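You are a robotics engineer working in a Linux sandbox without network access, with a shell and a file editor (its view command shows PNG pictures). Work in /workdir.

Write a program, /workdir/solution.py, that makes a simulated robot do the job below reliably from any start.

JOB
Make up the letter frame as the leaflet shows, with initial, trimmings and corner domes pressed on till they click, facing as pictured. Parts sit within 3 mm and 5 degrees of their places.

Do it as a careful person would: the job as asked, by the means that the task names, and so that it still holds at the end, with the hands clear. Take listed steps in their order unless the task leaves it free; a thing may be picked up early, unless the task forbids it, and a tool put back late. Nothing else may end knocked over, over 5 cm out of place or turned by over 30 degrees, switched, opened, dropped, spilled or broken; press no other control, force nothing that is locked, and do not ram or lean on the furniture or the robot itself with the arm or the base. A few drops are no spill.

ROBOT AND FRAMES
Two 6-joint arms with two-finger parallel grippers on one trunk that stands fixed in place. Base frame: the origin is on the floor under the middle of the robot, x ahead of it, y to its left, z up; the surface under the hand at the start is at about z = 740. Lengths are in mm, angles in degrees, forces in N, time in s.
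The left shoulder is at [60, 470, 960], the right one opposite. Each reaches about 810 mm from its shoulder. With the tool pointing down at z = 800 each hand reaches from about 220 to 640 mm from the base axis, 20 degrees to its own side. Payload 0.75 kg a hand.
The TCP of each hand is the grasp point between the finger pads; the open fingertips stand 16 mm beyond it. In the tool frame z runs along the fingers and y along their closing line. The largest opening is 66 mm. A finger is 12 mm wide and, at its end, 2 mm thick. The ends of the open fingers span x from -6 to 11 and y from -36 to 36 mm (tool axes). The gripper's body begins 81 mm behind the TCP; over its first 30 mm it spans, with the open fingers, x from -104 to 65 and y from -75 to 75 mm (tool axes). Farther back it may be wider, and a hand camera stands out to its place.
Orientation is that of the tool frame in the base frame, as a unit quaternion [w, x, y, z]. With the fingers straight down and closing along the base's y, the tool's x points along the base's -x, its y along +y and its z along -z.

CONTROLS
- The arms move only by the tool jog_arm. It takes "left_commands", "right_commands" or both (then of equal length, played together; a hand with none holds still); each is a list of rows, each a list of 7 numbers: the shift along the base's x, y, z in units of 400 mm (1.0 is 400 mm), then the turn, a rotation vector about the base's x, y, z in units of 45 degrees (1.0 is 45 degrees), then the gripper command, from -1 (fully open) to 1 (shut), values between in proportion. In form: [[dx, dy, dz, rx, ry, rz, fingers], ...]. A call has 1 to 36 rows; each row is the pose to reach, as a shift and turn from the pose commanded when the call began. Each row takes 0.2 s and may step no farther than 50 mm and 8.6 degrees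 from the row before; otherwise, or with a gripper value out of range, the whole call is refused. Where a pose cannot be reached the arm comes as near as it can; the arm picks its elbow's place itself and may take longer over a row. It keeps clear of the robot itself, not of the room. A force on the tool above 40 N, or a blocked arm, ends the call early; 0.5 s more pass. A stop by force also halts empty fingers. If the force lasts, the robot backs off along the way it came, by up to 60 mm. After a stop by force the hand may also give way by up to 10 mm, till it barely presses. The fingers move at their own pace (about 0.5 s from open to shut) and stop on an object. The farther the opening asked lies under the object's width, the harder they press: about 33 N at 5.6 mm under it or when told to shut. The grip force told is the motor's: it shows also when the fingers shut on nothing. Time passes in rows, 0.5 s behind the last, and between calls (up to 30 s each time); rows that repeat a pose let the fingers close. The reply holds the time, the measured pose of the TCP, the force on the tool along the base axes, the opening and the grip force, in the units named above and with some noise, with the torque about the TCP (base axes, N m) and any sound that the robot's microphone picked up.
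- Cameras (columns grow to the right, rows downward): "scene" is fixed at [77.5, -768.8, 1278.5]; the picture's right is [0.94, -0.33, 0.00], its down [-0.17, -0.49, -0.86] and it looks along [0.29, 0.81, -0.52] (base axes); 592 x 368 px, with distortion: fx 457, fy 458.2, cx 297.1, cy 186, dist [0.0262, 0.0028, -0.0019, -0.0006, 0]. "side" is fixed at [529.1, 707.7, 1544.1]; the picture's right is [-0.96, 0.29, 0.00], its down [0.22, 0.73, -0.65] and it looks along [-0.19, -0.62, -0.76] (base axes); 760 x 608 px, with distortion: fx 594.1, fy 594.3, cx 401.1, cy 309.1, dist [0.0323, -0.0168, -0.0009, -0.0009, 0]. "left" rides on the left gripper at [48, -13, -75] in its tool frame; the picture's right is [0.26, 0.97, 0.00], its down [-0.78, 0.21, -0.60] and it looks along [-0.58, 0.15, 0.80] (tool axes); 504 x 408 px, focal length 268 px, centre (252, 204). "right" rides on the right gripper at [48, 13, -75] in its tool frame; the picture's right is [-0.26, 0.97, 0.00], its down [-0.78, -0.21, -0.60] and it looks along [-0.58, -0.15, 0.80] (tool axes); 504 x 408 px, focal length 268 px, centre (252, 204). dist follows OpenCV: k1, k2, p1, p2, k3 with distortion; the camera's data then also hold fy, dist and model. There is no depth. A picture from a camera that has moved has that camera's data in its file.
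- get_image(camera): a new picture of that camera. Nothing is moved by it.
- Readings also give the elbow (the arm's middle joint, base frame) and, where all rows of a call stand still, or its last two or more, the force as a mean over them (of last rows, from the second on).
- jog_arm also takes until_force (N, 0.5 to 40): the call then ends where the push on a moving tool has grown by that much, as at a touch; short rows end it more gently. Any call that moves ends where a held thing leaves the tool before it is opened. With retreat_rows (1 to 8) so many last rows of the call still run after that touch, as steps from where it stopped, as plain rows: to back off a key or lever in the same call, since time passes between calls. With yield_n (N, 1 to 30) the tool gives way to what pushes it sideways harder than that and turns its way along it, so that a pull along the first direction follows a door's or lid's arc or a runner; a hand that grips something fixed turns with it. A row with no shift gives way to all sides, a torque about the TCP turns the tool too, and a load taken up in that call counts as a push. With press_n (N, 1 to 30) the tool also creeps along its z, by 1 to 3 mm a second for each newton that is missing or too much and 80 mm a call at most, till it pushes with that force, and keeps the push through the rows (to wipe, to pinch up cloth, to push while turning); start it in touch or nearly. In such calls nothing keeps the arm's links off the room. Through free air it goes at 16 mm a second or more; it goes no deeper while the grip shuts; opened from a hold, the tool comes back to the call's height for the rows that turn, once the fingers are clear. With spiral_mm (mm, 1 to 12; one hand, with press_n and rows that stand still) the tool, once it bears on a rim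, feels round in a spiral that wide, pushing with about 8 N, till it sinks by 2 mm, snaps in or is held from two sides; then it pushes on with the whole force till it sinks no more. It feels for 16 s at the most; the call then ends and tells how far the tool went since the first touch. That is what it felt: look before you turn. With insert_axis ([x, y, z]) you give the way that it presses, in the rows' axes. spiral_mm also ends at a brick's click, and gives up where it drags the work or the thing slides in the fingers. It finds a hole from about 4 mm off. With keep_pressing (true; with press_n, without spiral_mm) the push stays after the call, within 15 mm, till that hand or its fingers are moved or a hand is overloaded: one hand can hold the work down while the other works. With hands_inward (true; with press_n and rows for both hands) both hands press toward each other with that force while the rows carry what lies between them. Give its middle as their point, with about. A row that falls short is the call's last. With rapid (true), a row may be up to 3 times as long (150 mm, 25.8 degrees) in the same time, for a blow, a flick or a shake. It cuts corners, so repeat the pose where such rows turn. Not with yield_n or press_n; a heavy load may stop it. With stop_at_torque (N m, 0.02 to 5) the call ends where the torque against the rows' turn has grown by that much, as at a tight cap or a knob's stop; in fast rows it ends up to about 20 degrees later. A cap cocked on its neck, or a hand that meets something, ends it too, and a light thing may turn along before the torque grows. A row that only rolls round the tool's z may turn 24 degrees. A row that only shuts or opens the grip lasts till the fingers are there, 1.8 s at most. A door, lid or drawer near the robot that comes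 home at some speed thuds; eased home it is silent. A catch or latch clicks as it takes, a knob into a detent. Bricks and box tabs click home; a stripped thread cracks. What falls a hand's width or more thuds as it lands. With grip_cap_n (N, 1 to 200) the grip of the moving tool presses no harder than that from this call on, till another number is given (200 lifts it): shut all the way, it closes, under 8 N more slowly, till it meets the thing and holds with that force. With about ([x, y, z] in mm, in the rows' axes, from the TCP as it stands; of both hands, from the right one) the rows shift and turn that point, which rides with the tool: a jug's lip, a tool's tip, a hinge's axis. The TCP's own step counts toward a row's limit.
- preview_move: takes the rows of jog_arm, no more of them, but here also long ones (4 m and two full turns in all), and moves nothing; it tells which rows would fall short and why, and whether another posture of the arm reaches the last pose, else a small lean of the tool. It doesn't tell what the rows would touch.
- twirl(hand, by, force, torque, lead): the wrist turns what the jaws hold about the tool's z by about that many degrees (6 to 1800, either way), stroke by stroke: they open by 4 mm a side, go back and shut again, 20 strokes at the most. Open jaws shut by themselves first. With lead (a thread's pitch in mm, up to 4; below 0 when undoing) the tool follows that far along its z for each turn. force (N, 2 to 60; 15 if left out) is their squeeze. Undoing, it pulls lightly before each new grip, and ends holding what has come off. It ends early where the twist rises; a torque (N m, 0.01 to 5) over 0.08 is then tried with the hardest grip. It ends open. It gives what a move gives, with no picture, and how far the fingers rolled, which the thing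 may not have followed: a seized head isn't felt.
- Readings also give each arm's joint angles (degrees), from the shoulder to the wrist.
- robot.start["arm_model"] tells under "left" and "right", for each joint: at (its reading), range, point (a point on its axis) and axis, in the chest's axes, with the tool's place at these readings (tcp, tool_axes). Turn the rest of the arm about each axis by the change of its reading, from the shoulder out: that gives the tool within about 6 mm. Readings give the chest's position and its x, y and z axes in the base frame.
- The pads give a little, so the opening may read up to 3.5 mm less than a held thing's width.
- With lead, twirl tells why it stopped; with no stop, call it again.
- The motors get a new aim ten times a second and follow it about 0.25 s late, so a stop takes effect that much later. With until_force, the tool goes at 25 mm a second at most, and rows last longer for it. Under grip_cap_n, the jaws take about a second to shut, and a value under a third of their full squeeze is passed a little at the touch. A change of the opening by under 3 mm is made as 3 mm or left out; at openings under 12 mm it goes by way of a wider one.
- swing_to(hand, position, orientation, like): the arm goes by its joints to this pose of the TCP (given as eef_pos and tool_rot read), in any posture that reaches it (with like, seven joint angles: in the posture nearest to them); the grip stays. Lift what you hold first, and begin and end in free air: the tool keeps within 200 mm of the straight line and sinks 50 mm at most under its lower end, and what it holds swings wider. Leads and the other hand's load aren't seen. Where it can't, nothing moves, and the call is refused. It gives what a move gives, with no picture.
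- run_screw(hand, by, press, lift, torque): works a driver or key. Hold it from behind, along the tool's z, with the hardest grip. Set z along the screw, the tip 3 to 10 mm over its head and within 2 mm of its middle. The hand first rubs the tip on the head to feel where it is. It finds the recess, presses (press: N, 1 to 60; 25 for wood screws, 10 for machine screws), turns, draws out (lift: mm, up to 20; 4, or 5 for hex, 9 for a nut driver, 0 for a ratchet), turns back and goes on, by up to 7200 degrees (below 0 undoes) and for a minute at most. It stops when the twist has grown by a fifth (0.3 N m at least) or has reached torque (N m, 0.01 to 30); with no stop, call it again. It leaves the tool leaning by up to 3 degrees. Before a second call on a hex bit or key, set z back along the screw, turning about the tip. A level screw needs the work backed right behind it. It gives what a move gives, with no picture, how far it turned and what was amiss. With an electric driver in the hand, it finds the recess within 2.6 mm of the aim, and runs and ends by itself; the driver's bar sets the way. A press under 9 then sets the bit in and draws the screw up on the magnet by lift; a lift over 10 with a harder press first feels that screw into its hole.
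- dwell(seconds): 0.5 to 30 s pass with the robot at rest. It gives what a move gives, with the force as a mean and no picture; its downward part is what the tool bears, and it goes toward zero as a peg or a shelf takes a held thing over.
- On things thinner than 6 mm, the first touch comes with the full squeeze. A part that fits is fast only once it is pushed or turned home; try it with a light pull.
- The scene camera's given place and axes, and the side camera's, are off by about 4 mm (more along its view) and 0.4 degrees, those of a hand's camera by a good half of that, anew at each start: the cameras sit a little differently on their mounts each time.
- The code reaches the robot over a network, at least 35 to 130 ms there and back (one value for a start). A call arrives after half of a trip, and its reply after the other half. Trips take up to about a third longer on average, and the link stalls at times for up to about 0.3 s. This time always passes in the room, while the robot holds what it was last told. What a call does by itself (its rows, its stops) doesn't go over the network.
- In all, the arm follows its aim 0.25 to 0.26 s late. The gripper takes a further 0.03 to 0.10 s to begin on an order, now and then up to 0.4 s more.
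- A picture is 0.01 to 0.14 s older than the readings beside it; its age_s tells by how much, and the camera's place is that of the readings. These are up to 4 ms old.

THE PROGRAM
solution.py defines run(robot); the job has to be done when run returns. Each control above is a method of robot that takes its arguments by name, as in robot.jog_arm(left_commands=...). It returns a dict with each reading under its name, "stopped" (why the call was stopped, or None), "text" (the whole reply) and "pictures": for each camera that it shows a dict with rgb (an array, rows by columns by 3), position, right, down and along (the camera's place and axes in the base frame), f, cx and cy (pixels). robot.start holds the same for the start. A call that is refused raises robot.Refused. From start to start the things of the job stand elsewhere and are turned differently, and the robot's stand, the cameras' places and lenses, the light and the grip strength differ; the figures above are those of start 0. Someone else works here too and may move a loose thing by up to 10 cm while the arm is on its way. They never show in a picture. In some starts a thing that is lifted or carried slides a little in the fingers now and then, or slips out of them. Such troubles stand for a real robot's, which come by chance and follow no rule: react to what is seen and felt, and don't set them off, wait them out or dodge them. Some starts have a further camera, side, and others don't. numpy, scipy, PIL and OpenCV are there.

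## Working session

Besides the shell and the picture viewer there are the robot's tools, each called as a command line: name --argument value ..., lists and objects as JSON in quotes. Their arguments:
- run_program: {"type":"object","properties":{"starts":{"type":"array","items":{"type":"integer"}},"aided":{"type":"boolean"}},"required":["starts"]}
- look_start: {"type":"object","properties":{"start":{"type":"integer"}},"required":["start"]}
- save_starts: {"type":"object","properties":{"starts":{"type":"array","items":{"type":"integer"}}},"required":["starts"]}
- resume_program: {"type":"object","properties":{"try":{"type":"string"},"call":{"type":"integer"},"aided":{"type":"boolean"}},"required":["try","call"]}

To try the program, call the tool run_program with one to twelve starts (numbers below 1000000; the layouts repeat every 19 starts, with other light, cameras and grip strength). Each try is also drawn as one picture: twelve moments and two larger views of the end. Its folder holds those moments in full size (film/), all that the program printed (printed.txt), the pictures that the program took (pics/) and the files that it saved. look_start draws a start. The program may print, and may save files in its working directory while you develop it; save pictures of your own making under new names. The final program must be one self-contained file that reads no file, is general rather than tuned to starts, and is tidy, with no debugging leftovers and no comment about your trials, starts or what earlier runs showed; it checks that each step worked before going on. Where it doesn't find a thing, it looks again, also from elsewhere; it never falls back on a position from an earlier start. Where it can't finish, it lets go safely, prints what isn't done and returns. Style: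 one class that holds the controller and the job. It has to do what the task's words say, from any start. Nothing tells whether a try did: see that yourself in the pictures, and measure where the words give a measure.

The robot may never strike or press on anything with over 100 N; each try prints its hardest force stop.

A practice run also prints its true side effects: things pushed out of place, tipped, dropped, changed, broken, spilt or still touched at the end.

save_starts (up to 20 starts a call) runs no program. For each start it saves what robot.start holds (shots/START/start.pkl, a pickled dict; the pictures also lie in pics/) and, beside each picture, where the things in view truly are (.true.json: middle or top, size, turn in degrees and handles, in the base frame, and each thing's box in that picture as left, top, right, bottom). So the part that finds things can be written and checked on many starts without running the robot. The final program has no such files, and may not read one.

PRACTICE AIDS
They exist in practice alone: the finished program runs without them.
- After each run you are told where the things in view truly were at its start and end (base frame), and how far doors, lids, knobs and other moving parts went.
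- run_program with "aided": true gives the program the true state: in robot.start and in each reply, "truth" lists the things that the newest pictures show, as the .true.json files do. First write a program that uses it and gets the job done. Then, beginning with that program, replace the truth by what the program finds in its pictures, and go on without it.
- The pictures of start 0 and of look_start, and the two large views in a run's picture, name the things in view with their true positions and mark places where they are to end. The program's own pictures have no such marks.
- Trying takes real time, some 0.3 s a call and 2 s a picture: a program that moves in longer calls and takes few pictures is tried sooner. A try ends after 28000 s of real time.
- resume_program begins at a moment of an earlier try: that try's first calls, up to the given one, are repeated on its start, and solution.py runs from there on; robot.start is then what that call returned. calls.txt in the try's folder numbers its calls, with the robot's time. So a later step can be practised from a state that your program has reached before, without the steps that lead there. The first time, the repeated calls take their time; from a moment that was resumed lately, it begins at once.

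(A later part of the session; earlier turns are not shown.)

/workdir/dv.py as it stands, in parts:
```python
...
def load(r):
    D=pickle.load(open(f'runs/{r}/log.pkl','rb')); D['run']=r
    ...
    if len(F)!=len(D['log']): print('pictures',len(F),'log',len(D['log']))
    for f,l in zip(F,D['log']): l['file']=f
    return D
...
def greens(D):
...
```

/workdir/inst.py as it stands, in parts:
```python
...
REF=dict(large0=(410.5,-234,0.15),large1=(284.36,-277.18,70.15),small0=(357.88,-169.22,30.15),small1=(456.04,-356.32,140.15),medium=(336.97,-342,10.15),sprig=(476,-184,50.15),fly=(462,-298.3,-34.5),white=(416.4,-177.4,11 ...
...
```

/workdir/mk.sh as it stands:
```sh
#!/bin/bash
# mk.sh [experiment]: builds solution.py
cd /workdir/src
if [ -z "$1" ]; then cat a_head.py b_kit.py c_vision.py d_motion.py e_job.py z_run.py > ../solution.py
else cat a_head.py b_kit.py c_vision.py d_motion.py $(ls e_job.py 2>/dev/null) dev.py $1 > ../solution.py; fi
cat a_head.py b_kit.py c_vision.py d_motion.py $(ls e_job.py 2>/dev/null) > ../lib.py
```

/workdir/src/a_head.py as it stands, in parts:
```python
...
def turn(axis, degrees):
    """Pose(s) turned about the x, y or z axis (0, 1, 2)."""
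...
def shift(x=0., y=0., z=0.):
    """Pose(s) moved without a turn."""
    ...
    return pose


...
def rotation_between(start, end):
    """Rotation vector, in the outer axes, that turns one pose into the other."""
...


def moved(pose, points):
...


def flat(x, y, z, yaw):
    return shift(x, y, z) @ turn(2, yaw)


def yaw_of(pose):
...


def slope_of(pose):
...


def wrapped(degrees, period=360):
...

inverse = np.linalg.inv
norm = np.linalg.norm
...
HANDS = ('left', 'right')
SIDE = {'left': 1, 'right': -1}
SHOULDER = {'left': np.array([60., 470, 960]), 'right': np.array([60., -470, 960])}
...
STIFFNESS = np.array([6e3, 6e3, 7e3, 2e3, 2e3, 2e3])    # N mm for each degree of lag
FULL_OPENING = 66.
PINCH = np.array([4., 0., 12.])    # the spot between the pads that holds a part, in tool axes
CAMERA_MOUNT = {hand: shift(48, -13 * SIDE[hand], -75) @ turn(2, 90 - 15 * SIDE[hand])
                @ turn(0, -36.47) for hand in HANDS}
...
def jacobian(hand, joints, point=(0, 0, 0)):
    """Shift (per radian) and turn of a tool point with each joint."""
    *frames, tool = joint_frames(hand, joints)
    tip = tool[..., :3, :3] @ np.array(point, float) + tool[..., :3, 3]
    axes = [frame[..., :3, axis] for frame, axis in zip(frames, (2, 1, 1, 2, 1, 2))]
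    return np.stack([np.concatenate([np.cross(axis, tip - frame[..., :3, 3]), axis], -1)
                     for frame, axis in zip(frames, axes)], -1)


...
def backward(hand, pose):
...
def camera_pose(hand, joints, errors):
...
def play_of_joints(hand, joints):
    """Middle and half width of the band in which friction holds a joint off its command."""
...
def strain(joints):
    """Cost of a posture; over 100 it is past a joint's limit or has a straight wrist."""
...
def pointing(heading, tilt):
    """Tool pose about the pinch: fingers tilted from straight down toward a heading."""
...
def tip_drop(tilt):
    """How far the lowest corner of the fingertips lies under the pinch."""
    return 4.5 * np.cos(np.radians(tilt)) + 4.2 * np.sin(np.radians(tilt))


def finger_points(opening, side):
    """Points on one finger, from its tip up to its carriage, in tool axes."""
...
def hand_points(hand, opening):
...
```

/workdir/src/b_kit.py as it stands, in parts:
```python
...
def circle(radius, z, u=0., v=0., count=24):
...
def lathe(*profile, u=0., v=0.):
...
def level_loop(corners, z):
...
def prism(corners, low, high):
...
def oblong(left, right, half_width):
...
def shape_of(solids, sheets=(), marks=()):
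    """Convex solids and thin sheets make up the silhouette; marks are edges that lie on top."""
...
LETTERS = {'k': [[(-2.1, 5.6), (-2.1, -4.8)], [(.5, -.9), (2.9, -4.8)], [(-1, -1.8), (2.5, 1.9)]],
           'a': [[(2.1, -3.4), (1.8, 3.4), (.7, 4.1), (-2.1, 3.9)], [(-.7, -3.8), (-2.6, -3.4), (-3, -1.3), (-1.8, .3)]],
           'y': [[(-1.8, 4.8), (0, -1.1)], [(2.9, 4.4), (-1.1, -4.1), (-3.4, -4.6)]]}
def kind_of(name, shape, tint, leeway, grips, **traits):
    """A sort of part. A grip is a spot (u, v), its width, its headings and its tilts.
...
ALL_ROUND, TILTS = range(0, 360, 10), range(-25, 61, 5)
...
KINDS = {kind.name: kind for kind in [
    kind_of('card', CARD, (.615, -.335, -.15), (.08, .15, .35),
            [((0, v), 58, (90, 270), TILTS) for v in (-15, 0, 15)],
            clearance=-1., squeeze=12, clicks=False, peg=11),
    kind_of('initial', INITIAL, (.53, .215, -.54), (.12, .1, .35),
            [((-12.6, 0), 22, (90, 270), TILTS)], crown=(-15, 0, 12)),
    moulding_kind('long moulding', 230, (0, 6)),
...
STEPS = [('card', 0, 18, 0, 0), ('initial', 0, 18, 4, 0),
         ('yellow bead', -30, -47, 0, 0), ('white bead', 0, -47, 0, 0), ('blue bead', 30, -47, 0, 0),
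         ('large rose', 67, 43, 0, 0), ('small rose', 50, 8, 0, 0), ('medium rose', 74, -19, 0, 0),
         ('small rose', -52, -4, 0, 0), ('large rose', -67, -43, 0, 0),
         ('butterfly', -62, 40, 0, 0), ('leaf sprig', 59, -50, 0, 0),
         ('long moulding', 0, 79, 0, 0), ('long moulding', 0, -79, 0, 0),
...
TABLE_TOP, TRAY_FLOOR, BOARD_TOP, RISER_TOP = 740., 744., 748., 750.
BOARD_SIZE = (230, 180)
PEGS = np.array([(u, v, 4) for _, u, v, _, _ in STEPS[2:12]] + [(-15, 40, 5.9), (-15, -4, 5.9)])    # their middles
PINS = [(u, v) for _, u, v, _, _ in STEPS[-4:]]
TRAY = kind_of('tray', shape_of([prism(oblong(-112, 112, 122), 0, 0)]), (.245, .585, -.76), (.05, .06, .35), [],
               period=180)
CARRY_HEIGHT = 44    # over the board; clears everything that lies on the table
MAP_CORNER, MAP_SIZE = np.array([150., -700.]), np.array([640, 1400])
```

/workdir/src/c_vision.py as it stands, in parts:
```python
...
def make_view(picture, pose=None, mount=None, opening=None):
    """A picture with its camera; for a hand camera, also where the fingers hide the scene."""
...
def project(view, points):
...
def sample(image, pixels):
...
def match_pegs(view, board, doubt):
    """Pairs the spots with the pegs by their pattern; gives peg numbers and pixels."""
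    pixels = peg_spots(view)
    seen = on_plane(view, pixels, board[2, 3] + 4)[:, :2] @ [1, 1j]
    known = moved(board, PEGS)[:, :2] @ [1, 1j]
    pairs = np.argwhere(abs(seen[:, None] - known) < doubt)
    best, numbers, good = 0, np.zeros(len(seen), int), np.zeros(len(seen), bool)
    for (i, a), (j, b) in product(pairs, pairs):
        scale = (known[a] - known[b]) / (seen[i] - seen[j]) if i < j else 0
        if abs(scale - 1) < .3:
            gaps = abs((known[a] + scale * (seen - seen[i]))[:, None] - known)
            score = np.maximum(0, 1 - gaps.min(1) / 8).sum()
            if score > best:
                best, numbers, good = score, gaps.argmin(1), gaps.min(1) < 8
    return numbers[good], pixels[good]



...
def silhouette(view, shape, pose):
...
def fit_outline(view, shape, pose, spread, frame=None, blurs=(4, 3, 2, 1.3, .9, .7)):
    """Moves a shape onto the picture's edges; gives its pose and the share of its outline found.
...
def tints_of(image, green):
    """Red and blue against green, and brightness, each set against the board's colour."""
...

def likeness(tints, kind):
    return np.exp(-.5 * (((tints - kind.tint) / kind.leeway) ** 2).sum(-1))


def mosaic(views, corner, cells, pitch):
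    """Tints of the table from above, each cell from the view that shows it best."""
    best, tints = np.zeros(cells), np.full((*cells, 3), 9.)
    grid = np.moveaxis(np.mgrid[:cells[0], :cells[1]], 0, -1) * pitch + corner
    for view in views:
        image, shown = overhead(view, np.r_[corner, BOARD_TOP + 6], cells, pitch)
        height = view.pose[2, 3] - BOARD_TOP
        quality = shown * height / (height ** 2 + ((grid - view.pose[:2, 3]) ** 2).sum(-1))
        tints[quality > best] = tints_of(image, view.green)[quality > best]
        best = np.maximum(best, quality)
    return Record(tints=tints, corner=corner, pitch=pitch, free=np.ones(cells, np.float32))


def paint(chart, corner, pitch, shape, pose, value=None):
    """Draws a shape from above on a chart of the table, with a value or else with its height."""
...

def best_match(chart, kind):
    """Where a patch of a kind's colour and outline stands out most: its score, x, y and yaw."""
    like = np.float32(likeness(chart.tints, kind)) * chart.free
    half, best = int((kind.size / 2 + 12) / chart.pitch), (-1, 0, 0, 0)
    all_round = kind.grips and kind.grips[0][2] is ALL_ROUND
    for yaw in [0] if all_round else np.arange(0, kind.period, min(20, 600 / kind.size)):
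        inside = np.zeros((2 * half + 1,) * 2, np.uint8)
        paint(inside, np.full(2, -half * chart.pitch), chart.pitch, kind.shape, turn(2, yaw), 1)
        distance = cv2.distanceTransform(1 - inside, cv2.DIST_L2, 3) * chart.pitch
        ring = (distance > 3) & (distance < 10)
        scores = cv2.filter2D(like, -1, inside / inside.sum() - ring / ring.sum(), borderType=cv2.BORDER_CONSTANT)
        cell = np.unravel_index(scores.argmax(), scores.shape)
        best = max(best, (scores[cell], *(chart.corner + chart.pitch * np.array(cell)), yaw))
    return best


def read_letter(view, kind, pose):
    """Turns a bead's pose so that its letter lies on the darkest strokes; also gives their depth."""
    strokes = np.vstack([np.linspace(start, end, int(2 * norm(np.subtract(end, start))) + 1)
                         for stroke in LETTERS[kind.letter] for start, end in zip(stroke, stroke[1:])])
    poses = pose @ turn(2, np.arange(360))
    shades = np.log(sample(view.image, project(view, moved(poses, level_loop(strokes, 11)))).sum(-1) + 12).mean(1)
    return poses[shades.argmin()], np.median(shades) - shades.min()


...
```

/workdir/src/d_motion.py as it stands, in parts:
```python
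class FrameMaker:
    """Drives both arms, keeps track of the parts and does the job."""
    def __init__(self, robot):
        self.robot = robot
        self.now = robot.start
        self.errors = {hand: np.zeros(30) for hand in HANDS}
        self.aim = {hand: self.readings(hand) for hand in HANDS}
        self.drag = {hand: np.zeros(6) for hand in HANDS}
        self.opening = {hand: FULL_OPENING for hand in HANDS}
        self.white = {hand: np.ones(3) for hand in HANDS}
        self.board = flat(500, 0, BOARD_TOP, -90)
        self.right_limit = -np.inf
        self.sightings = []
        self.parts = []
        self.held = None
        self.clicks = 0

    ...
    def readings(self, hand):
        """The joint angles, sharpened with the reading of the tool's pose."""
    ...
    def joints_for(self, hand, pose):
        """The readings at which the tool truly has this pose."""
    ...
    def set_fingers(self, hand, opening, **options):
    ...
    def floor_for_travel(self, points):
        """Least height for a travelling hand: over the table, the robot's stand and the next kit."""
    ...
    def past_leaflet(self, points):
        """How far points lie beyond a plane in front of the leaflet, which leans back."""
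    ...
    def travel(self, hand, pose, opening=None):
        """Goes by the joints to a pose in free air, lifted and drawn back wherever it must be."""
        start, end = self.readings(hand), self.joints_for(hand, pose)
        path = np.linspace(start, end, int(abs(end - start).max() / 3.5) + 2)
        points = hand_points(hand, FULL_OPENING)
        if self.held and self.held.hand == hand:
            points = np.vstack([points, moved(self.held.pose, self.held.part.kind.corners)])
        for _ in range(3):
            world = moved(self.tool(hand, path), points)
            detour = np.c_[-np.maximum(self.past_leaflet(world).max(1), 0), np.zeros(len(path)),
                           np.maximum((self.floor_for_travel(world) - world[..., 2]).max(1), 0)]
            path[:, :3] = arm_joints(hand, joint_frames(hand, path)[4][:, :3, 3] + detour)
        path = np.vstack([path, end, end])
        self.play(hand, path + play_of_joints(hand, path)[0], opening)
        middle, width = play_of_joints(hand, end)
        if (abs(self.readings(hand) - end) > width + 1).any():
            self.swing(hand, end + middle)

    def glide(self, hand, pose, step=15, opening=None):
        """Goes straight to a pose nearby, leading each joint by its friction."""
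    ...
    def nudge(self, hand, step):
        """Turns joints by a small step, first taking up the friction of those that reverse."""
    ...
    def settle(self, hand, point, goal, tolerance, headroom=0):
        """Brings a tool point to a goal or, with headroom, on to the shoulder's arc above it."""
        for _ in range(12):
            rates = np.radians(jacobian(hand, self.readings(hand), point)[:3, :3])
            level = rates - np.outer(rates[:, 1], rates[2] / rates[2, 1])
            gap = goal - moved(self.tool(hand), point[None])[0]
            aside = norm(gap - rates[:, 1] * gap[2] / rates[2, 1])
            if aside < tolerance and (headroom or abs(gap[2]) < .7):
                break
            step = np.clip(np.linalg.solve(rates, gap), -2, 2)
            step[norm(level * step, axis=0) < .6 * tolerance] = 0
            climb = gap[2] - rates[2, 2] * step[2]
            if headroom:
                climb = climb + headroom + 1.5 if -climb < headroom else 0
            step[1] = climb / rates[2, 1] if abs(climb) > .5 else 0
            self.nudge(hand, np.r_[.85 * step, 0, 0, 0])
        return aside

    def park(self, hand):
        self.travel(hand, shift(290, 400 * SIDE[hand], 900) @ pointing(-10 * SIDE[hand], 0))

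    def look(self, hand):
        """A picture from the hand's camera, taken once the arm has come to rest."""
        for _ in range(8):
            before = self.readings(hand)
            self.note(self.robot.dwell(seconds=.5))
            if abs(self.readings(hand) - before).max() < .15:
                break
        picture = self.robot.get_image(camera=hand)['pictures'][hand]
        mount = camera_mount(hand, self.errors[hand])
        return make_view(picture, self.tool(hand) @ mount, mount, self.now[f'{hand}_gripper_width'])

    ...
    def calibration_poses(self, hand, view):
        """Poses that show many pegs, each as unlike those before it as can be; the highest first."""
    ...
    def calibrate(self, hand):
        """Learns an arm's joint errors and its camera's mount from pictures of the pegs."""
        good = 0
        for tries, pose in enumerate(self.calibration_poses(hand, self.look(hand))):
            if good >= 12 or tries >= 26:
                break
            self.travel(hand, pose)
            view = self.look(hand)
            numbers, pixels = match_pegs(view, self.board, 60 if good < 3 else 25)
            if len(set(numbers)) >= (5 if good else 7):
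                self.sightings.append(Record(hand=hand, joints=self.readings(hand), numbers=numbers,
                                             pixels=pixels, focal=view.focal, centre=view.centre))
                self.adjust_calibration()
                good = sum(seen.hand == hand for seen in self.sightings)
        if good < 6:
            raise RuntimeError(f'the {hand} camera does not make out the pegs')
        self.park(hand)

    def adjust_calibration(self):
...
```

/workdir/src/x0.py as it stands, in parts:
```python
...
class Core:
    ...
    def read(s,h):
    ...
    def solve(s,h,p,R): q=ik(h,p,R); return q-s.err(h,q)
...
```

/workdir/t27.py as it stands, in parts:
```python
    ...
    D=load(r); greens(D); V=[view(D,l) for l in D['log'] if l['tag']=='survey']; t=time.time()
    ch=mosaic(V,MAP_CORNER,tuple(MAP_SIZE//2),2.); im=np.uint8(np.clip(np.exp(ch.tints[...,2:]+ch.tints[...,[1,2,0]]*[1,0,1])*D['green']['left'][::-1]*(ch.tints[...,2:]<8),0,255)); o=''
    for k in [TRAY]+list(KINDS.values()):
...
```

View /workdir/v/a.png

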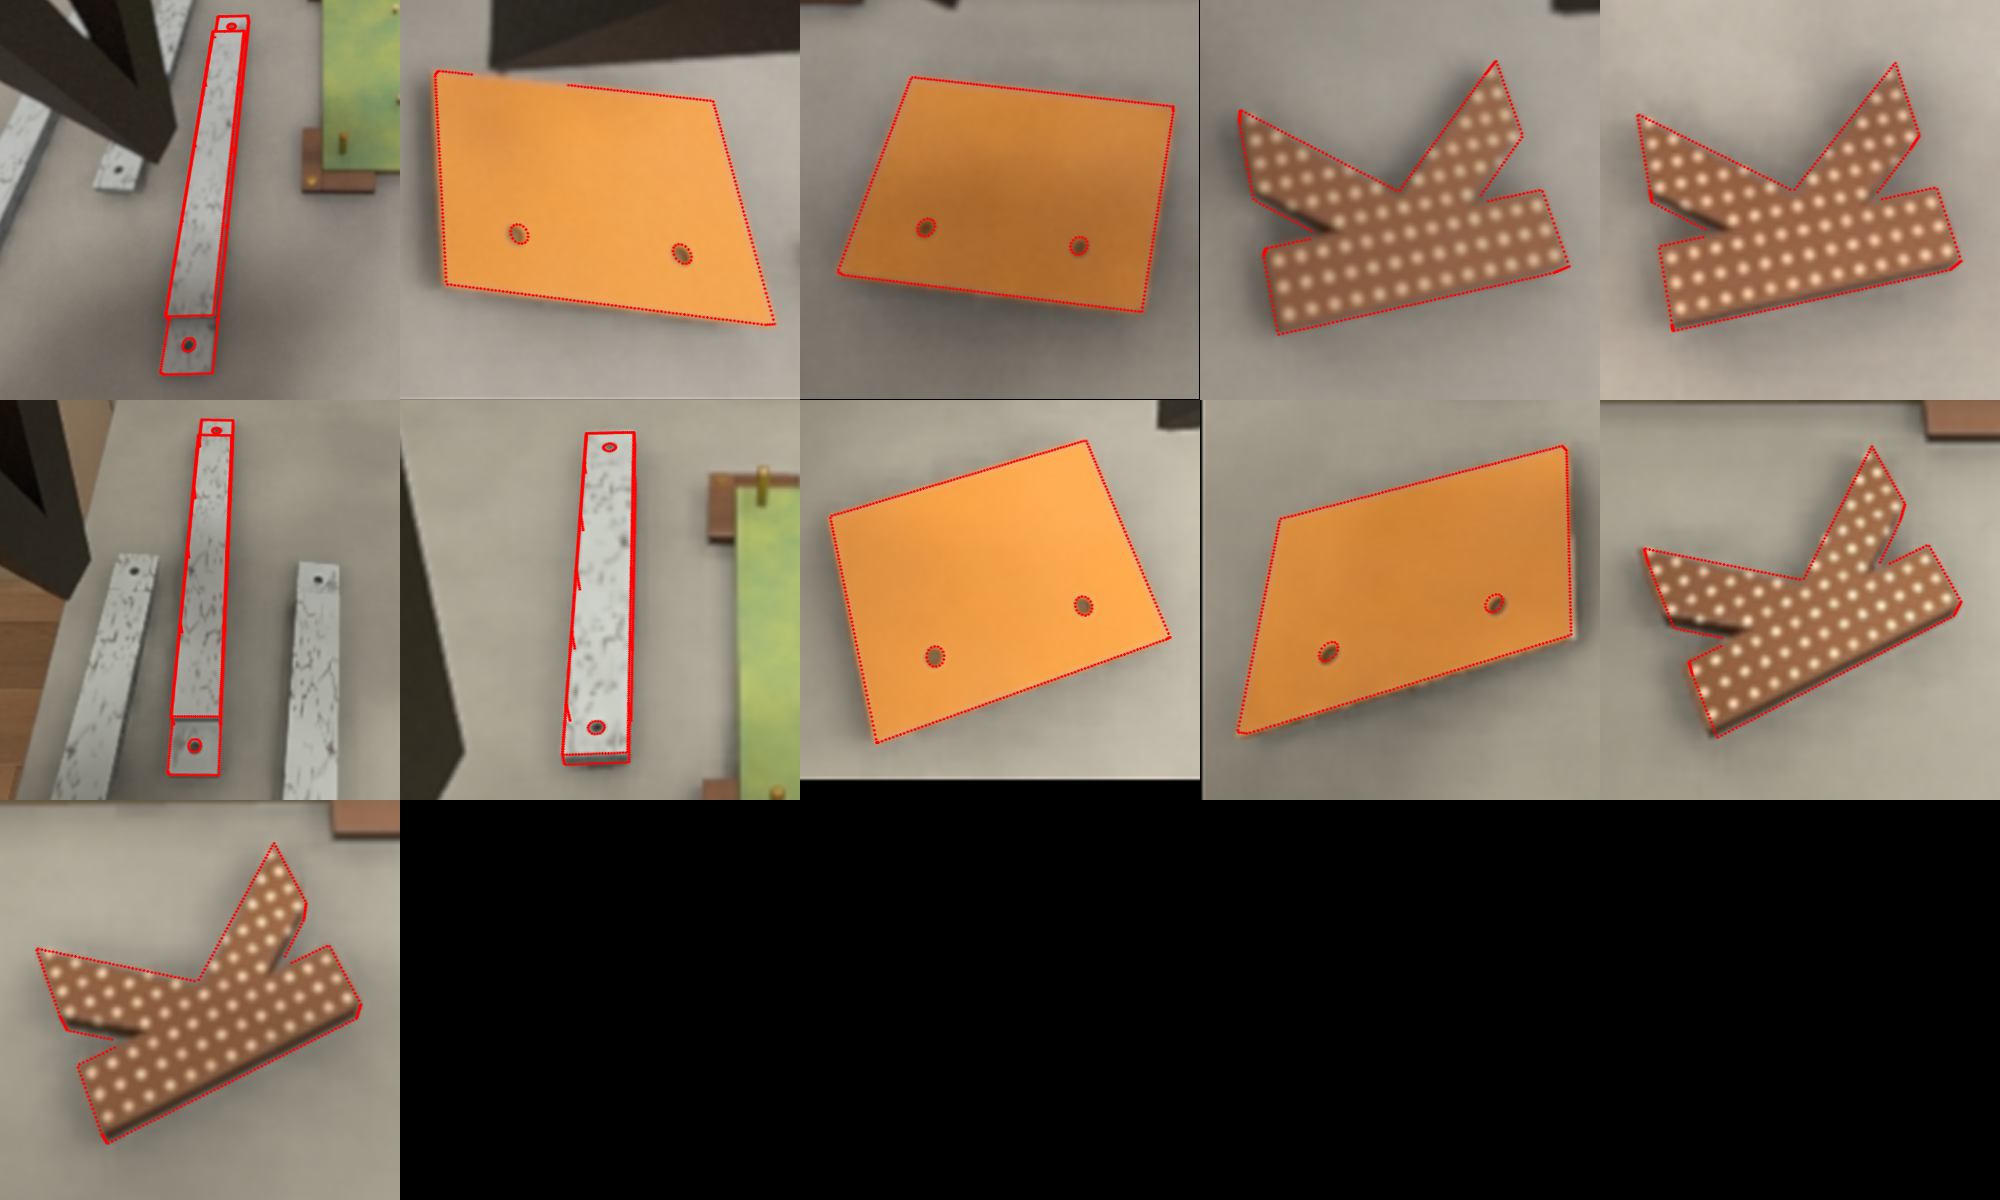

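```bash
cd /workdir; sed -i "s/,0,255)); o=''/,0,255)).copy(); o=''/" t27.py; python t27.py
```

```text
013_start104 6.7   long moulding:  0.64 (428,364,179)  0.57 (410,248,3) | 0.54 (490,296,177)  short moulding:  0.69 (474,298,179)  0.50 (422,428,10) | 0.06 (778,-14,89)  yellow bead:  0.64 (376,-274,0) | 0.08 (306,-318,0)  corner dome:  0.34 (306,-316,0)  0.33 (434,-284,0)  0.30 (340,-148,0)  0.29 (388,-216,0) | 0.29 (768,62,0)
014_start107 6.7 
  tray:  0.66 (384,-322,87)
  card:  0.82 (268,72,18) | 0.04 (454,-358,288)
  initial:  0.51 (294,-78,22) | 0.27 (316,420,94)
  long moulding:  0.55 (482,140,3)  0.54 (350,272,174) | 0.45 (448,324,179)
  short moulding:  0.46 (450,324,179)  0.31 (370,366,175) | 0.16 (524,-576,152)
  butterfly:  0.27 (474,-354,238) | 0.19 (650,-222,212)
  leaf sprig:  0.33 (480,-240,324) | 0.10 (376,50,130)
  small rose:  0.43 (474,-412,0)  0.37 (360,-232,0) | 0.05 (654,-84,0)
  medium rose:  0.27 (352,-406,0) | 0.07 (630,-262,0)
  large rose:  0.44 (296,-346,0)  0.38 (418,-294,0) | 0.29 (684,48,0)
  blue bead:  0.71 (298,-288,0) | 0.06 (618,-240,0)
  white bead:  0.55 (544,-592,0) | 0.58 (538,-570,0)
  yellow bead:  0.09 (356,-350,0) | 0.08 (358,-292,0)
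  corner dome:  0.34 (358,-292,0)  0.33 (294,-404,0)  0.30 (674,-246,0)  0.29 (414,-352,0) | 0.26 (300,-232,0)
014_start106 6.7 
  tray:  0.65 (568,-306,91)
  card:  0.73 (432,58,188) | 0.03 (644,-340,288)
  initial:  0.59 (422,-84,318) | 0.32 (460,478,0)
  long moulding:  0.45 (618,182,174)  0.39 (554,314,174) | 0.31 (502,234,0)
  short moulding:  0.40 (482,234,0)  0.30 (580,392,175) | 0.03 (482,-474,152)
  butterfly:  0.42 (666,-332,238) | 0.01 (472,522,278)
  leaf sprig:  0.41 (660,-218,324) | 0.11 (536,122,205)
  small rose:  0.56 (542,-220,0)  0.26 (670,-384,0) | 0.01 (556,-518,0)
  medium rose:  0.42 (548,-396,0) | 0.05 (466,-410,0)
  large rose:  0.45 (602,-278,0)  0.45 (486,-340,0) | 0.31 (700,-382,0)
  blue bead:  0.82 (484,-282,0) | 0.00 (784,-118,0)
  white bead:  0.75 (602,-220,0) | 0.48 (622,-512,0)
  yellow bead:  0.44 (546,-338,0) | 0.05 (544,-280,0)
  corner dome:  0.34 (488,-396,0)  0.32 (480,-224,0)  0.30 (604,-334,0)  0.29 (544,-280,0) | 0.19 (674,-80,0)
014_start100 6.8   long moulding:  0.65 (558,106,0)  0.62 (488,220,177) | 0.47 (482,156,177)  short moulding:  0.61 (456,158,175)  0.55 (668,292,165) | 0.05 (522,-552,20)  yellow bead:  0.62 (498,-442,0) | 0.07 (478,-388,0)  corner dome:  0.30 (402,-352,0)  0.30 (554,-420,0)  0.29 (478,-386,0)  0.27 (460,-514,0) | 0.16 (444,-198,0)
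014_start116 7.8   long moulding:  0.66 (488,404,8)  0.56 (544,266,138) | 0.49 (454,468,179)  short moulding:  0.60 (470,468,179)  0.45 (308,162,89) | 0.06 (550,-474,0)  yellow bead:  0.25 (432,-298,0) | 0.06 (386,-176,0)  corner dome:  0.35 (366,-348,0)  0.34 (384,-176,0)  0.33 (438,-240,0)  0.27 (492,-304,0) | 0.21 (776,24,0)
```

View /workdir/v/a.png

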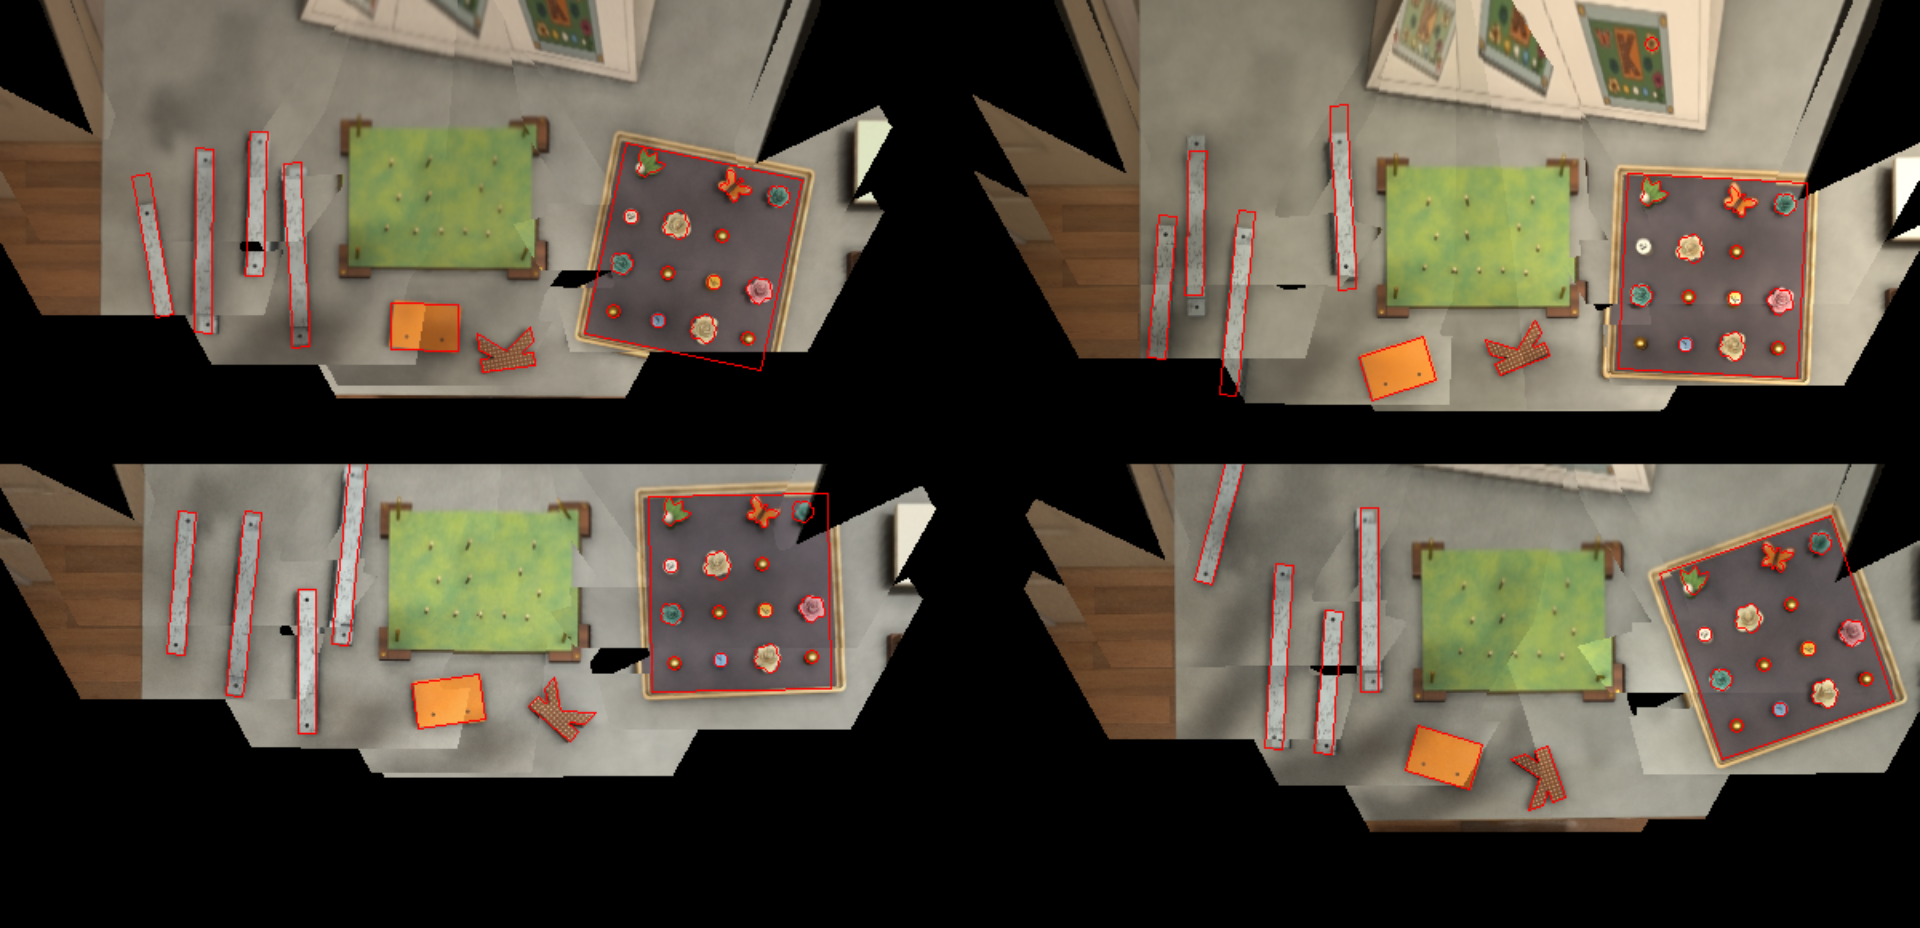

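```bash
cd /workdir; python - <<'EOF'
p='src/a_head.py'; s=open(p).read()
s=s.replace("""    return 4.5 * np.cos(np.radians(tilt)) + 4.2 * np.sin(np.radians(tilt))""","""    return 4.5 * np.cos(np.radians(tilt)) + np.sin(np.radians(tilt)) * np.where(tilt > 0, 4.2, -5.6)""")
s=s.replace("""def flat(x, y, z, yaw):""","""def spot_of(pose, point):
    return pose[..., :3, :3] @ np.array(point, float) + pose[..., :3, 3]


def flat(x, y, z, yaw):""")
s=s.replace("""    tip = tool[..., :3, :3] @ np.array(point, float) + tool[..., :3, 3]
""","""    tip = spot_of(tool, point)
""")
open(p,'w').write(s)

p='src/b_kit.py'; s=open(p).read()
s=s.replace("[((-12.6, 0), 22, (90, 270), TILTS)]","[((-10.5, 0), 27, (90, 270), TILTS)]")
a=s.index("TRAY = kind_of"); b=s.index("CARRY_HEIGHT =")
s=s[:a]+'''TRAY = kind_of('tray', shape_of([prism(oblong(-115, 115, 125), 0, 0)]), (.245, .585, -.76), (.05, .06, .35), [],
               period=180)
TRAY_RIM = shape_of([prism(oblong(-126, 126, 136), 0, 9)])
RISER = shape_of([prism(oblong(-20, 20, 32), -10, -2)])
BOARD = shape_of([prism(oblong(-115, 115, 90), -8, 0)])
HOLDERS = shape_of([prism(np.sign(pin) * np.array(oblong(88, 134, 23)) + [0, 1.08 * pin[1]], -8, -1) for pin in PINS])
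BACKGROUNDS = np.array([(0, 0, 0), (.165, .505, -.15), TRAY.tint])    # tints of board, table and tray
'''+s[b:]
s+='''

def peg_shape(u, v, height, radius=2.):
    return shape_of([lathe((radius, 0), (radius, height - radius), (.3 * radius, height), u=u, v=v)])


def joined(shapes, poses):
    return shape_of(*[[moved(pose, piece) for shape, pose in zip(shapes, poses) for piece in getattr(shape, sort)]
                      for sort in ('solids', 'sheets', 'marks')])
'''
open(p,'w').write(s)

p='src/c_vision.py'; s=open(p).read()
s=s.replace("""        tints[quality > best] = tints_of(image, view.green)[quality > best]
""","""        tints[quality > best] = balanced(tints_of(image, view.green), shown)[quality > best]
""")
s=s.replace('''def likeness(''','''def balanced(tints, shown):
    """Takes out a picture's own exposure and cast, going by the board, table and tray in it."""
    gaps = (tints[shown][::7, None] - BACKGROUNDS).reshape(-1, 3)
    gaps = gaps[norm(gaps * [1, 1, .12], axis=1) < .07]
    return tints - np.median(gaps, 0) if len(gaps) > 50 else tints


def likeness(''')
s=s.replace('''        scores = cv2.filter2D(like, -1, inside / inside.sum() - ring / ring.sum(), borderType=cv2.BORDER_CONSTANT)
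        cell''','''        scores = cv2.filter2D(like, -1, inside / inside.sum() - ring / ring.sum(), borderType=cv2.BORDER_CONSTANT)
        scores = scores * prior
        cell''').replace("def best_match(chart, kind):","def best_match(chart, kind, prior=1.):")
s=s.replace("like = np.float32(likeness(chart.tints, kind)) * chart.free","like = np.float32(np.minimum(1.4 * likeness(chart.tints, kind), 1)) * chart.free")
s=s.replace("return Record(tints=tints, corner=corner, pitch=pitch, free=np.ones(cells, np.float32))","return Record(tints=tints, corner=corner, pitch=pitch, grid=grid, free=np.ones(cells, np.float32))")
a=s.index('def read_letter'); 
s=s[:a]+'''def strike_out(chart, shape, pose):
    taken = np.zeros_like(chart.free)
    paint(taken, chart.corner, chart.pitch, shape, pose, 1)
    chart.free *= 1 - cv2.dilate(taken, np.ones((5, 5)))


def read_letter(view, kind, pose):
    """Turns a bead's pose so that its letter stands upright; also gives how well the letter matches."""
    strokes = np.vstack([np.linspace(start, end, 20) for stroke in LETTERS[kind.letter]
                         for start, end in zip(stroke, stroke[1:])])
    face = np.vstack([circle(radius, 11, count=int(9 * radius)) for radius in np.arange(.4, 7, .6)])
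    ink = np.exp(-(norm(face[:, None, :2] - strokes, axis=-1).min(1) / 1.1) ** 2)
    poses = pose @ turn(2, np.arange(360))
    shades = sample(view.image, project(view, moved(poses, face))).sum(-1)
    matches = (shades.mean(1, keepdims=True) - shades) @ ink / (len(ink) * ink.std() * shades.std(1) + 1e-6)
    return poses[matches.argmax()], matches.max()


def measure(view, kind, pose):
    """Fits a lying part whose place is known roughly and whose facing may be unknown."""
    starts = [pose]
    if kind.name == 'card':
        starts = [pose @ flat(0, 0, z, yaw) for z in (0, RISER_TOP - TABLE_TOP) for yaw in (0, 180)]
    elif 'rose' in kind.name:
        starts = [pose @ turn(2, yaw) for yaw in range(0, 360, 18)]
    fits = [(*fit_outline(view, kind.shape, start, [5, 5, 1, .3, .3, 12]), start[2, 3]) for start in starts]
    pose, score, level = max(fits, key=lambda fit: fit[1])
    if kind.letter:
        pose, match = read_letter(view, kind, pose)
        score = min(score, 1.2 * match)
    return flat(*pose[:2, 3], level, yaw_of(pose)), score
'''
open(p,'w').write(s)

p='src/d_motion.py'; s=open(p).read()
s=s.replace("""        self.white = {hand: np.ones(3) for hand in HANDS}
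""","""        self.green = {hand: None for hand in HANDS}
        self.open_view = {}
        self.active = None
""")
s=s.replace("""        self.right_limit = -np.inf
""","""        self.tray = self.riser = None
        self.right_limit = -np.inf
""")
s=s.replace("""        start, end = self.readings(hand), self.joints_for(hand, pose)
        path = np.linspace""","""        if self.active not in (None, hand):
            self.park(self.active)
        self.active = hand
        start, end = self.readings(hand), self.joints_for(hand, pose)
        path = np.linspace""")
s=s.replace("""pointing(-10 * SIDE[hand], 0))

    def look""","""pointing(-10 * SIDE[hand], 0))
        self.active = None

    def look""")
s=s.replace("gap = goal - moved(self.tool(hand), point[None])[0]","gap = goal - spot_of(self.tool(hand), point)")
s=s.replace("""        return make_view(picture, self.tool(hand) @ mount, mount, self.now[f'{hand}_gripper_width'])""","""        view = make_view(picture, self.tool(hand) @ mount, mount, self.now[f'{hand}_gripper_width'])
        view.green = self.green[hand]
        return view""")
s=s.replace('''    def park(self''','''    def lower_onto(self, hand, pose, point):
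        """Brings the tool down to a pose with one of its points exactly in place; the shoulder goes last."""
        goal = spot_of(pose, point)
        outward = (goal - SHOULDER[hand])[:2]
        self.glide(hand, shift(z=9) @ pose, 8)
        self.glide(hand, shift(*1.5 * outward / norm(outward), 5) @ pose, 4)
        self.settle(hand, point, goal, .4, headroom=2)
        rate = np.radians(jacobian(hand, self.readings(hand), point)[2, 1])
        self.nudge(hand, np.array([0, (goal - spot_of(self.tool(hand), point))[2] / rate, 0, 0, 0, 0]))

    def bear_down(self, hand, point, forces, floor):
        """Pushes a tool point straight down with each force in turn, following what gives way.

        A force is given with the height that the point must have come under before it is used.
        Ends at a click or at the floor, eases off, and gives the height that was reached.
        """
        rest, clicks, top = self.aim[hand], self.clicks, spot_of(self.tool(hand), point)[2]
        rates = jacobian(hand, self.readings(hand), point)
        down = np.degrees(np.linalg.solve(rates, [0, 0, -1, 0, 0, 0]))
        lead = (np.clip(down / .02, -1, 1) - self.drag[hand]) * play_of_joints(hand, rest)[1]

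        def command(force):
            sunk = max(top - height, 0)
            return rest + down * sunk + lead * min(sunk / 3, 1) - force * rates[2] / STIFFNESS

        height = top
        for force, entry in forces:
            moving = height < entry
            while moving and self.clicks == clicks and height > floor and self.now[f'{hand}_ft_force'][2] < 35:
                self.play(hand, [command(force)] * 2)
                before, height = height, spot_of(self.tool(hand), point)[2]
                moving = before - height > .6
        self.play(hand, [command(0), command(-4)])
        return height

    def park(self''')
s=s.replace("""        good = 0
        for tries, pose in enumerate(self.calibration_poses(hand, self.look(hand))):""","""        self.open_view[hand], good, greens = self.look(hand), 0, []
        for tries, pose in enumerate(self.calibration_poses(hand, self.open_view[hand])):""")
s=s.replace("""                good = sum(seen.hand == hand for seen in self.sightings)
""","""                good = sum(seen.hand == hand for seen in self.sightings)
                felt = project(view, moved(self.board, np.vstack([circle(30, 0), circle(60, 0)])))
                greens.extend(sample(view.image, felt)[sample(view.clear, felt) > 0])
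""")
s=s.replace("""make out the pegs')
        self.park(hand)
""","""make out the pegs')
        self.green[hand] = np.median(greens, 0)
""")
open(p,'w').write(s)
EOF
cat > src/e_job.py <<'EOF'
    # ------------------------------------------------------------ finding the parts

    def look_at(self, points, distance, hands=HANDS, headings=range(0, 360, 15)):
        """A picture of some points, from as steeply above and with as little strain as can be."""
        heading, tilt = np.array(list(product(headings, range(-15, 50, 10)))).T
        middle, choices = points.mean(0), []
        for hand in hands:
            centre = spot_of(CAMERA_MOUNT[hand], distance * np.array([0, -.366, .93]))
            poses = shift(*middle) @ turn(2, heading) @ turn(1, 180 - tilt) @ shift(*-centre)
            lowest = moved(poses, hand_points(hand, FULL_OPENING))
            poses = shift(z=np.maximum((self.floor_for_travel(lowest) - lowest[..., 2]).max(1), 0)) @ poses
            cameras = Record(**{**vars(self.open_view[hand]), 'pose': poses @ CAMERA_MOUNT[hand]})
            shown = sample(cv2.erode(cameras.clear, np.ones((21, 21))), project(cameras, points)).mean(1)
            beyond = self.past_leaflet(moved(poses, hand_points(hand, FULL_OPENING))).max(1)
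            costs = (strain(backward(hand, poses)) + 15 * (1 - shown) + ((tilt + 10) / 25) ** 2
                     + np.maximum(beyond, 0) / 3 + (hand != self.active))
            choices.append((costs.min(), hand, poses[costs.argmin()]))
        _, hand, pose = min(choices, key=lambda choice: choice[0])
        self.travel(hand, pose, FULL_OPENING)
        return self.look(hand)

    def level_at(self, x, y):
        """Height of the board, the tray's floor or the table at a spot."""
        for pose, half in ((self.board, np.array(BOARD_SIZE) / 2), (self.tray, TRAY.corners.max(0)[:2])):
            if (abs(spot_of(inverse(pose), (x, y, 0))[:2]) < half).all():
                return pose[2, 3]
        return TABLE_TOP

    def plausible(self, chart, kind):
        """Weights for where a kind may lie: left of the next kit, and small parts mostly in the tray."""
        x, y = np.moveaxis(chart.grid, -1, 0)
        weights = np.float32(y > self.right_limit)
        if kind.size < 60:
            weights *= .6 * (x < self.board[0, 3] + 120)
            paint(weights, chart.corner, chart.pitch, TRAY.shape, self.tray, 1)
        return weights

    def survey(self):
        """Looks the whole table over and finds every part that is not yet in its place."""
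        wanted = [part for part in self.parts if not part.done]
        for attempt in range(3):
            views = []
            for u, v in ((-350, -140), (-350, 50), (-110, -130), (110, -130), (300, -130), (300, 40), (0, 0)):
                spot = spot_of(self.board, (u, v - 30 * attempt, 0))
                headings = np.arange(-20, 21, 10) - np.sign(spot[1]) * 25 * attempt
                views.append(self.look_at(moved(shift(*spot), circle(20, 0)), 320 - 30 * attempt, headings=headings))
            chart = mosaic(views, MAP_CORNER, tuple(MAP_SIZE // 2), 2.)
            if self.tray is None:
                _, x, y, yaw = best_match(chart, TRAY)
                self.tray = flat(x, y, TRAY_FLOOR, yaw)
                self.right_limit = moved(self.tray, TRAY_RIM.solids[0])[:, 1].min() - 10
            if self.share_out(chart, wanted):
                break

    def share_out(self, chart, wanted):
        """Gives each wanted part its best patch, the clearest first; tells whether all have one."""
        for part in self.parts:
            if part.done:
                strike_out(chart, part.kind.shape, part.pose)
        queue = [(np.inf, part) for part in wanted]
        while queue:
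            _, part = queue.pop(0)
            score, x, y, yaw = best_match(chart, part.kind, self.plausible(chart, part.kind))
            evidence = score * np.sqrt(part.kind.size)
            if queue and evidence < queue[0][0]:
                queue = [(min(bound, evidence) if other.kind is part.kind else bound, other) for bound, other in queue]
                queue = sorted([(evidence, part)] + queue, key=lambda entry: -entry[0])
            elif score > .13:
                part.pose = flat(x, y, self.level_at(x, y), yaw)
                strike_out(chart, part.kind.shape, part.pose)
            else:
                part.pose = None
        return all(part.pose is not None for part in wanted)

    def inspect(self, part):
        """Looks closely where a part is thought to lie; tells whether it was found and measured."""
        kind = part.kind
        for _ in range(3):
            if part.pose is None:
                break
            expected = part.pose[:2, 3]
            view = self.look_at(moved(part.pose, kind.corners), 130 + .6 * kind.size)
            reach = 110 + kind.size / 2
            chart = mosaic([view], expected - reach, (int(reach / .75),) * 2, 1.5)
            for other in self.parts:
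                if other is not part and other.pose is not None:
                    strike_out(chart, other.kind.shape, other.pose)
            nearness = 1 - .3 * np.minimum(norm(chart.grid - expected, axis=-1) / 60, 1)
            match, x, y, yaw = best_match(chart, kind, self.plausible(chart, kind) * nearness)
            pose, score = measure(view, kind, flat(x, y, self.level_at(x, y), yaw))
            self.trace('inspect', kind.name, match, score, pose[:3, 3], yaw_of(pose), pose[:2, 3] - expected)
            if match < .1:
                break
            part.pose = pose
            if norm(pose[:2, 3] - expected) < 20:
                return score > .5
        return False

    # ------------------------------------------------------------ choosing grips

    def fittings(self):
        """The pegs and pins of the board, and the parts that are in their places, in board axes."""
        pegs = [peg_shape(u, v, 11 if z > 5 else 7) for u, v, z in PEGS]
        pins = [peg_shape(u, v, 19, 2.5) for u, v in PINS]
        placed = [part for part in self.parts if part.done]
        return joined(pegs + pins + [part.kind.shape for part in placed],
                      [np.eye(4)] * len(pegs + pins) + [inverse(self.board) @ part.pose for part in placed])

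    def relief(self, part):
        """Height charts of all but one part, widened a little and widened by a safe margin."""
        x, y = np.mgrid[:MAP_SIZE[0], :MAP_SIZE[1]] + MAP_CORNER[:, None, None]
        leaflet = max(self.board[0, 3] + 122, moved(part.pose, part.kind.corners)[:, 0].max() + 25)
        chart = np.float32(TABLE_TOP + np.maximum.reduce([(x - leaflet) / .47, 100 * (x < 185),
                                                          85 * (y < self.right_limit - 10), 0 * x]))
        things = [(TRAY_RIM, self.tray), (TRAY.shape, self.tray), (HOLDERS, self.board), (BOARD, self.board),
                  (RISER, self.riser), (self.fittings(), self.board)]
        things += [(other.kind.shape, other.pose) for other in self.parts if other is not part and not other.done]
        for shape, pose in things:
            if pose is not None:
                paint(chart, MAP_CORNER, 1, shape, pose)
        return [cv2.dilate(chart, cv2.getStructuringElement(cv2.MORPH_ELLIPSE, (size, size))) for size in (3, 11)]

    def grips_for(self, part):
        """Tool poses in a part's axes, with their widths and what each costs in itself."""
        kind = part.kind
        u, v, width, heading, tilt = np.array([(*spot, width, heading, tilt) for spot, width, headings, tilts
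                                               in kind.grips for heading, tilt in product(headings, tilts)]).T
        clearance = max(kind.clearance, self.level_at(*part.pose[:2, 3]) - part.pose[2, 3] + .7)
        return Record(poses=shift(u, v, clearance + tip_drop(tilt)) @ pointing(heading, tilt), widths=width,
                      costs=(tilt / 30) ** 2 + (np.hypot(u, v) / 45) ** 2)

    def grip_costs(self, hand, grips, pose, relief, margin):
        """What each grip costs at a pose of the part, by the arm's strain and by what is in the way."""
        tools = pose @ grips.poses
        costs = np.maximum(strain(backward(hand, tools)), strain(backward(hand, shift(z=35) @ tools)))
        for width in set(grips.widths[costs < 100]):
            chosen = (costs < 100) & (grips.widths == width)
            points = hand_points(hand, min(width + margin, FULL_OPENING))
            world = moved(tools[chosen], points)
            heights = world[..., 2] - 10 * (points[:, 2] < -30)
            hard, soft = ((sample(chart, world[..., 1::-1] - MAP_CORNER[::-1]) - heights).max(1) for chart in relief)
            costs[chosen] += 100 * (hard > 1.5) + np.clip(soft - 1.5, 0, 2)
        return costs

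    def best_move(self, grips, taking, setting):
        """The cheapest hand and grip, given their costs at both ends of a move."""
        costs = np.array([taking[hand] + setting[hand] + grips.costs for hand in HANDS])
        side, number = np.unravel_index(costs.argmin(), costs.shape)
        return Record(cost=costs.min(), hand=HANDS[side], grip=grips.poses[number], width=grips.widths[number])

    def resting_places(self, part, relief):
        """Poses in which a part may be put down for a new grip: where it lies, or between the arms."""
        kind, spots = part.kind, [part.pose[:3, 3]]
        grid = moved(self.board, level_loop(list(product(range(-195, 196, 15), range(-200, 1, 10))), 0))
        grid[:, 2] = TABLE_TOP
        footprint = np.vstack([kind.corners * share for share in np.linspace(0, 1.1, 12)])
        footprint = np.unique(np.round(footprint[:, :2] / 4), axis=0) * 4
        yaws = yaw_of(self.board) + np.arange(0, kind.period or 1, 15 if kind.size > 50 else 30)
        taken = []
        for spot in spots + sorted(grid, key=lambda spot: np.hypot(spot[0] - 60, abs(spot[1]) + 470)):
            if len(taken) < 6 and all(norm(spot - other) > 28 for other in taken):
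                poses = flat(*spot, yaws)
                under = sample(relief[1], moved(poses, level_loop(footprint, 0))[..., 1::-1] - MAP_CORNER[::-1])
                free = under.max(1) < spot[2] + .5
                if free.any():
                    taken.append(spot)
                    yield from poses[free]

    def plan(self, part, place):
        """The next move: to the part's place if one grip serves for both ends, or else to a resting place."""
        kind, relief, grips = part.kind, self.relief(part), self.grips_for(part)

        def costs_at(pose, margin):
            return {hand: self.grip_costs(hand, grips, pose, relief, margin) for hand in HANDS}

        turns = range(0, 360, kind.period or 30)
        ends = [(turn(2, yaw), lean) for yaw in turns for lean in kind.leans]
        endings = [costs_at(self.board @ place @ turned @ shift(z=1.5 + abs(lean) / 5) @ turn(0, lean), 6)
                   for turned, lean in ends]

        def last_move(taking):
            moves = [self.best_move(grips, taking, setting) for setting in endings]
            for move, (turned, lean) in zip(moves, ends):
                move.cost += (lean / 4) ** 2
                move.place, move.lean, move.rest = place @ turned, lean, None
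            return min(moves, key=lambda move: move.cost)

        taking = costs_at(part.pose, 14)
        best, toll = last_move(taking), 4 + 4 * part.regrips
        for rest in self.resting_places(part, relief) if best.cost > toll + 1 else []:
            there = costs_at(rest, 14)
            move = self.best_move(grips, taking, there)
            move.cost, move.rest = move.cost + toll + last_move(there).cost, rest
            best = min(best, move, key=lambda move: move.cost)
        return best

    # ------------------------------------------------------------ handling

    def pick_up(self, part, move):
        """Grips a part and measures it in the fingers; tells whether the hand has it."""
        hand, kind = move.hand, part.kind
        opening = min(move.width + 14, FULL_OPENING)
        self.travel(hand, shift(z=33) @ part.pose @ move.grip, opening)
        view = self.look(hand)
        pose, score = fit_outline(view, kind.shape, part.pose, [3, 3, .7, .3, .3, 3 if kind.size > 40 else .01])
        self.trace('above', hand, score, (pose - part.pose)[:3, 3], wrapped(yaw_of(pose) - yaw_of(part.pose)))
        if score < .5 or norm((pose - part.pose)[:2, 3]) > 6:
            return False
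        pose = flat(*pose[:2, 3], part.pose[2, 3], yaw_of(pose))
        rise = self.feel_level(hand, pose @ move.grip, self.level_at(*pose[:2, 3]), opening)
        if abs(rise) > 5.5:
            self.rise(hand, 35)
            return False
        pose = fit_outline(view, kind.shape, shift(z=rise) @ pose, [2, 2, .05, .05, .05, 1 if kind.size > 40 else .01])[0]
        self.glide(hand, pose @ move.grip, 4)
        self.settle(hand, PINCH, spot_of(pose @ move.grip, PINCH), .6)
        self.set_fingers(hand, 0, grip_cap_n=kind.squeeze)
        width = self.now[f'{hand}_gripper_width']
        view = self.look(hand)
        gripped, score = self.lying_in_fingers(view, kind, pose)
        self.trace('shut', rise, width, score, spot_of(inverse(self.tool(hand) @ shift(*PINCH)), spot_of(gripped @ move.grip, PINCH)),
                   wrapped(yaw_of(gripped) - yaw_of(pose)))
        if abs(width - move.width) > 4 or score < .45:
            self.let_go(hand, opening)
            return False
        self.held = Record(hand=hand, part=part, pose=inverse(self.tool(hand)) @ gripped, opening=width + 6)
        self.held.seen = self.seen_in_fingers(view)[0]
        self.rise(hand, 12, 4)
        return True

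    def feel_level(self, hand, tool, level, opening):
        """Touches the support with the open fingertips; gives how much higher it is than was thought."""
        tips = np.vstack([finger_points(opening, side)[:6] for side in (1, -1)])
        lowest = moved(tool, tips)[:, 2]
        tip = tips[lowest < lowest.min() + .3].mean(0)
        self.lower_onto(hand, shift(z=level - lowest.min()) @ tool, tip)
        return self.bear_down(hand, tip, [(4, np.inf)], level - 7) - level

    def lying_in_fingers(self, view, kind, pose):
        turning = 8 if kind.period and not kind.letter else .01
        pose, score = fit_outline(view, kind.shape, pose, [3, 3, .1, .1, .1, turning])
        if kind.letter:
            upright, match = read_letter(view, kind, pose)
            if match > .5 and abs(wrapped(yaw_of(upright) - yaw_of(pose))) < 25:
                pose = upright
        return pose, score

    def seen_in_fingers(self, view):
        """The held part's pose in the tool, allowing for its sliding and turning between the pads."""
        tool = self.tool(self.held.hand)
        pose, score = fit_outline(view, self.held.part.kind.shape, tool @ self.held.pose,
                                  [2, .2, 1, .3, 4, .3], tool @ shift(*PINCH))
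        return inverse(tool) @ pose, score

    def let_go(self, hand, opening):
        self.held = None
        self.play(hand, [self.aim[hand]] * 4, opening)
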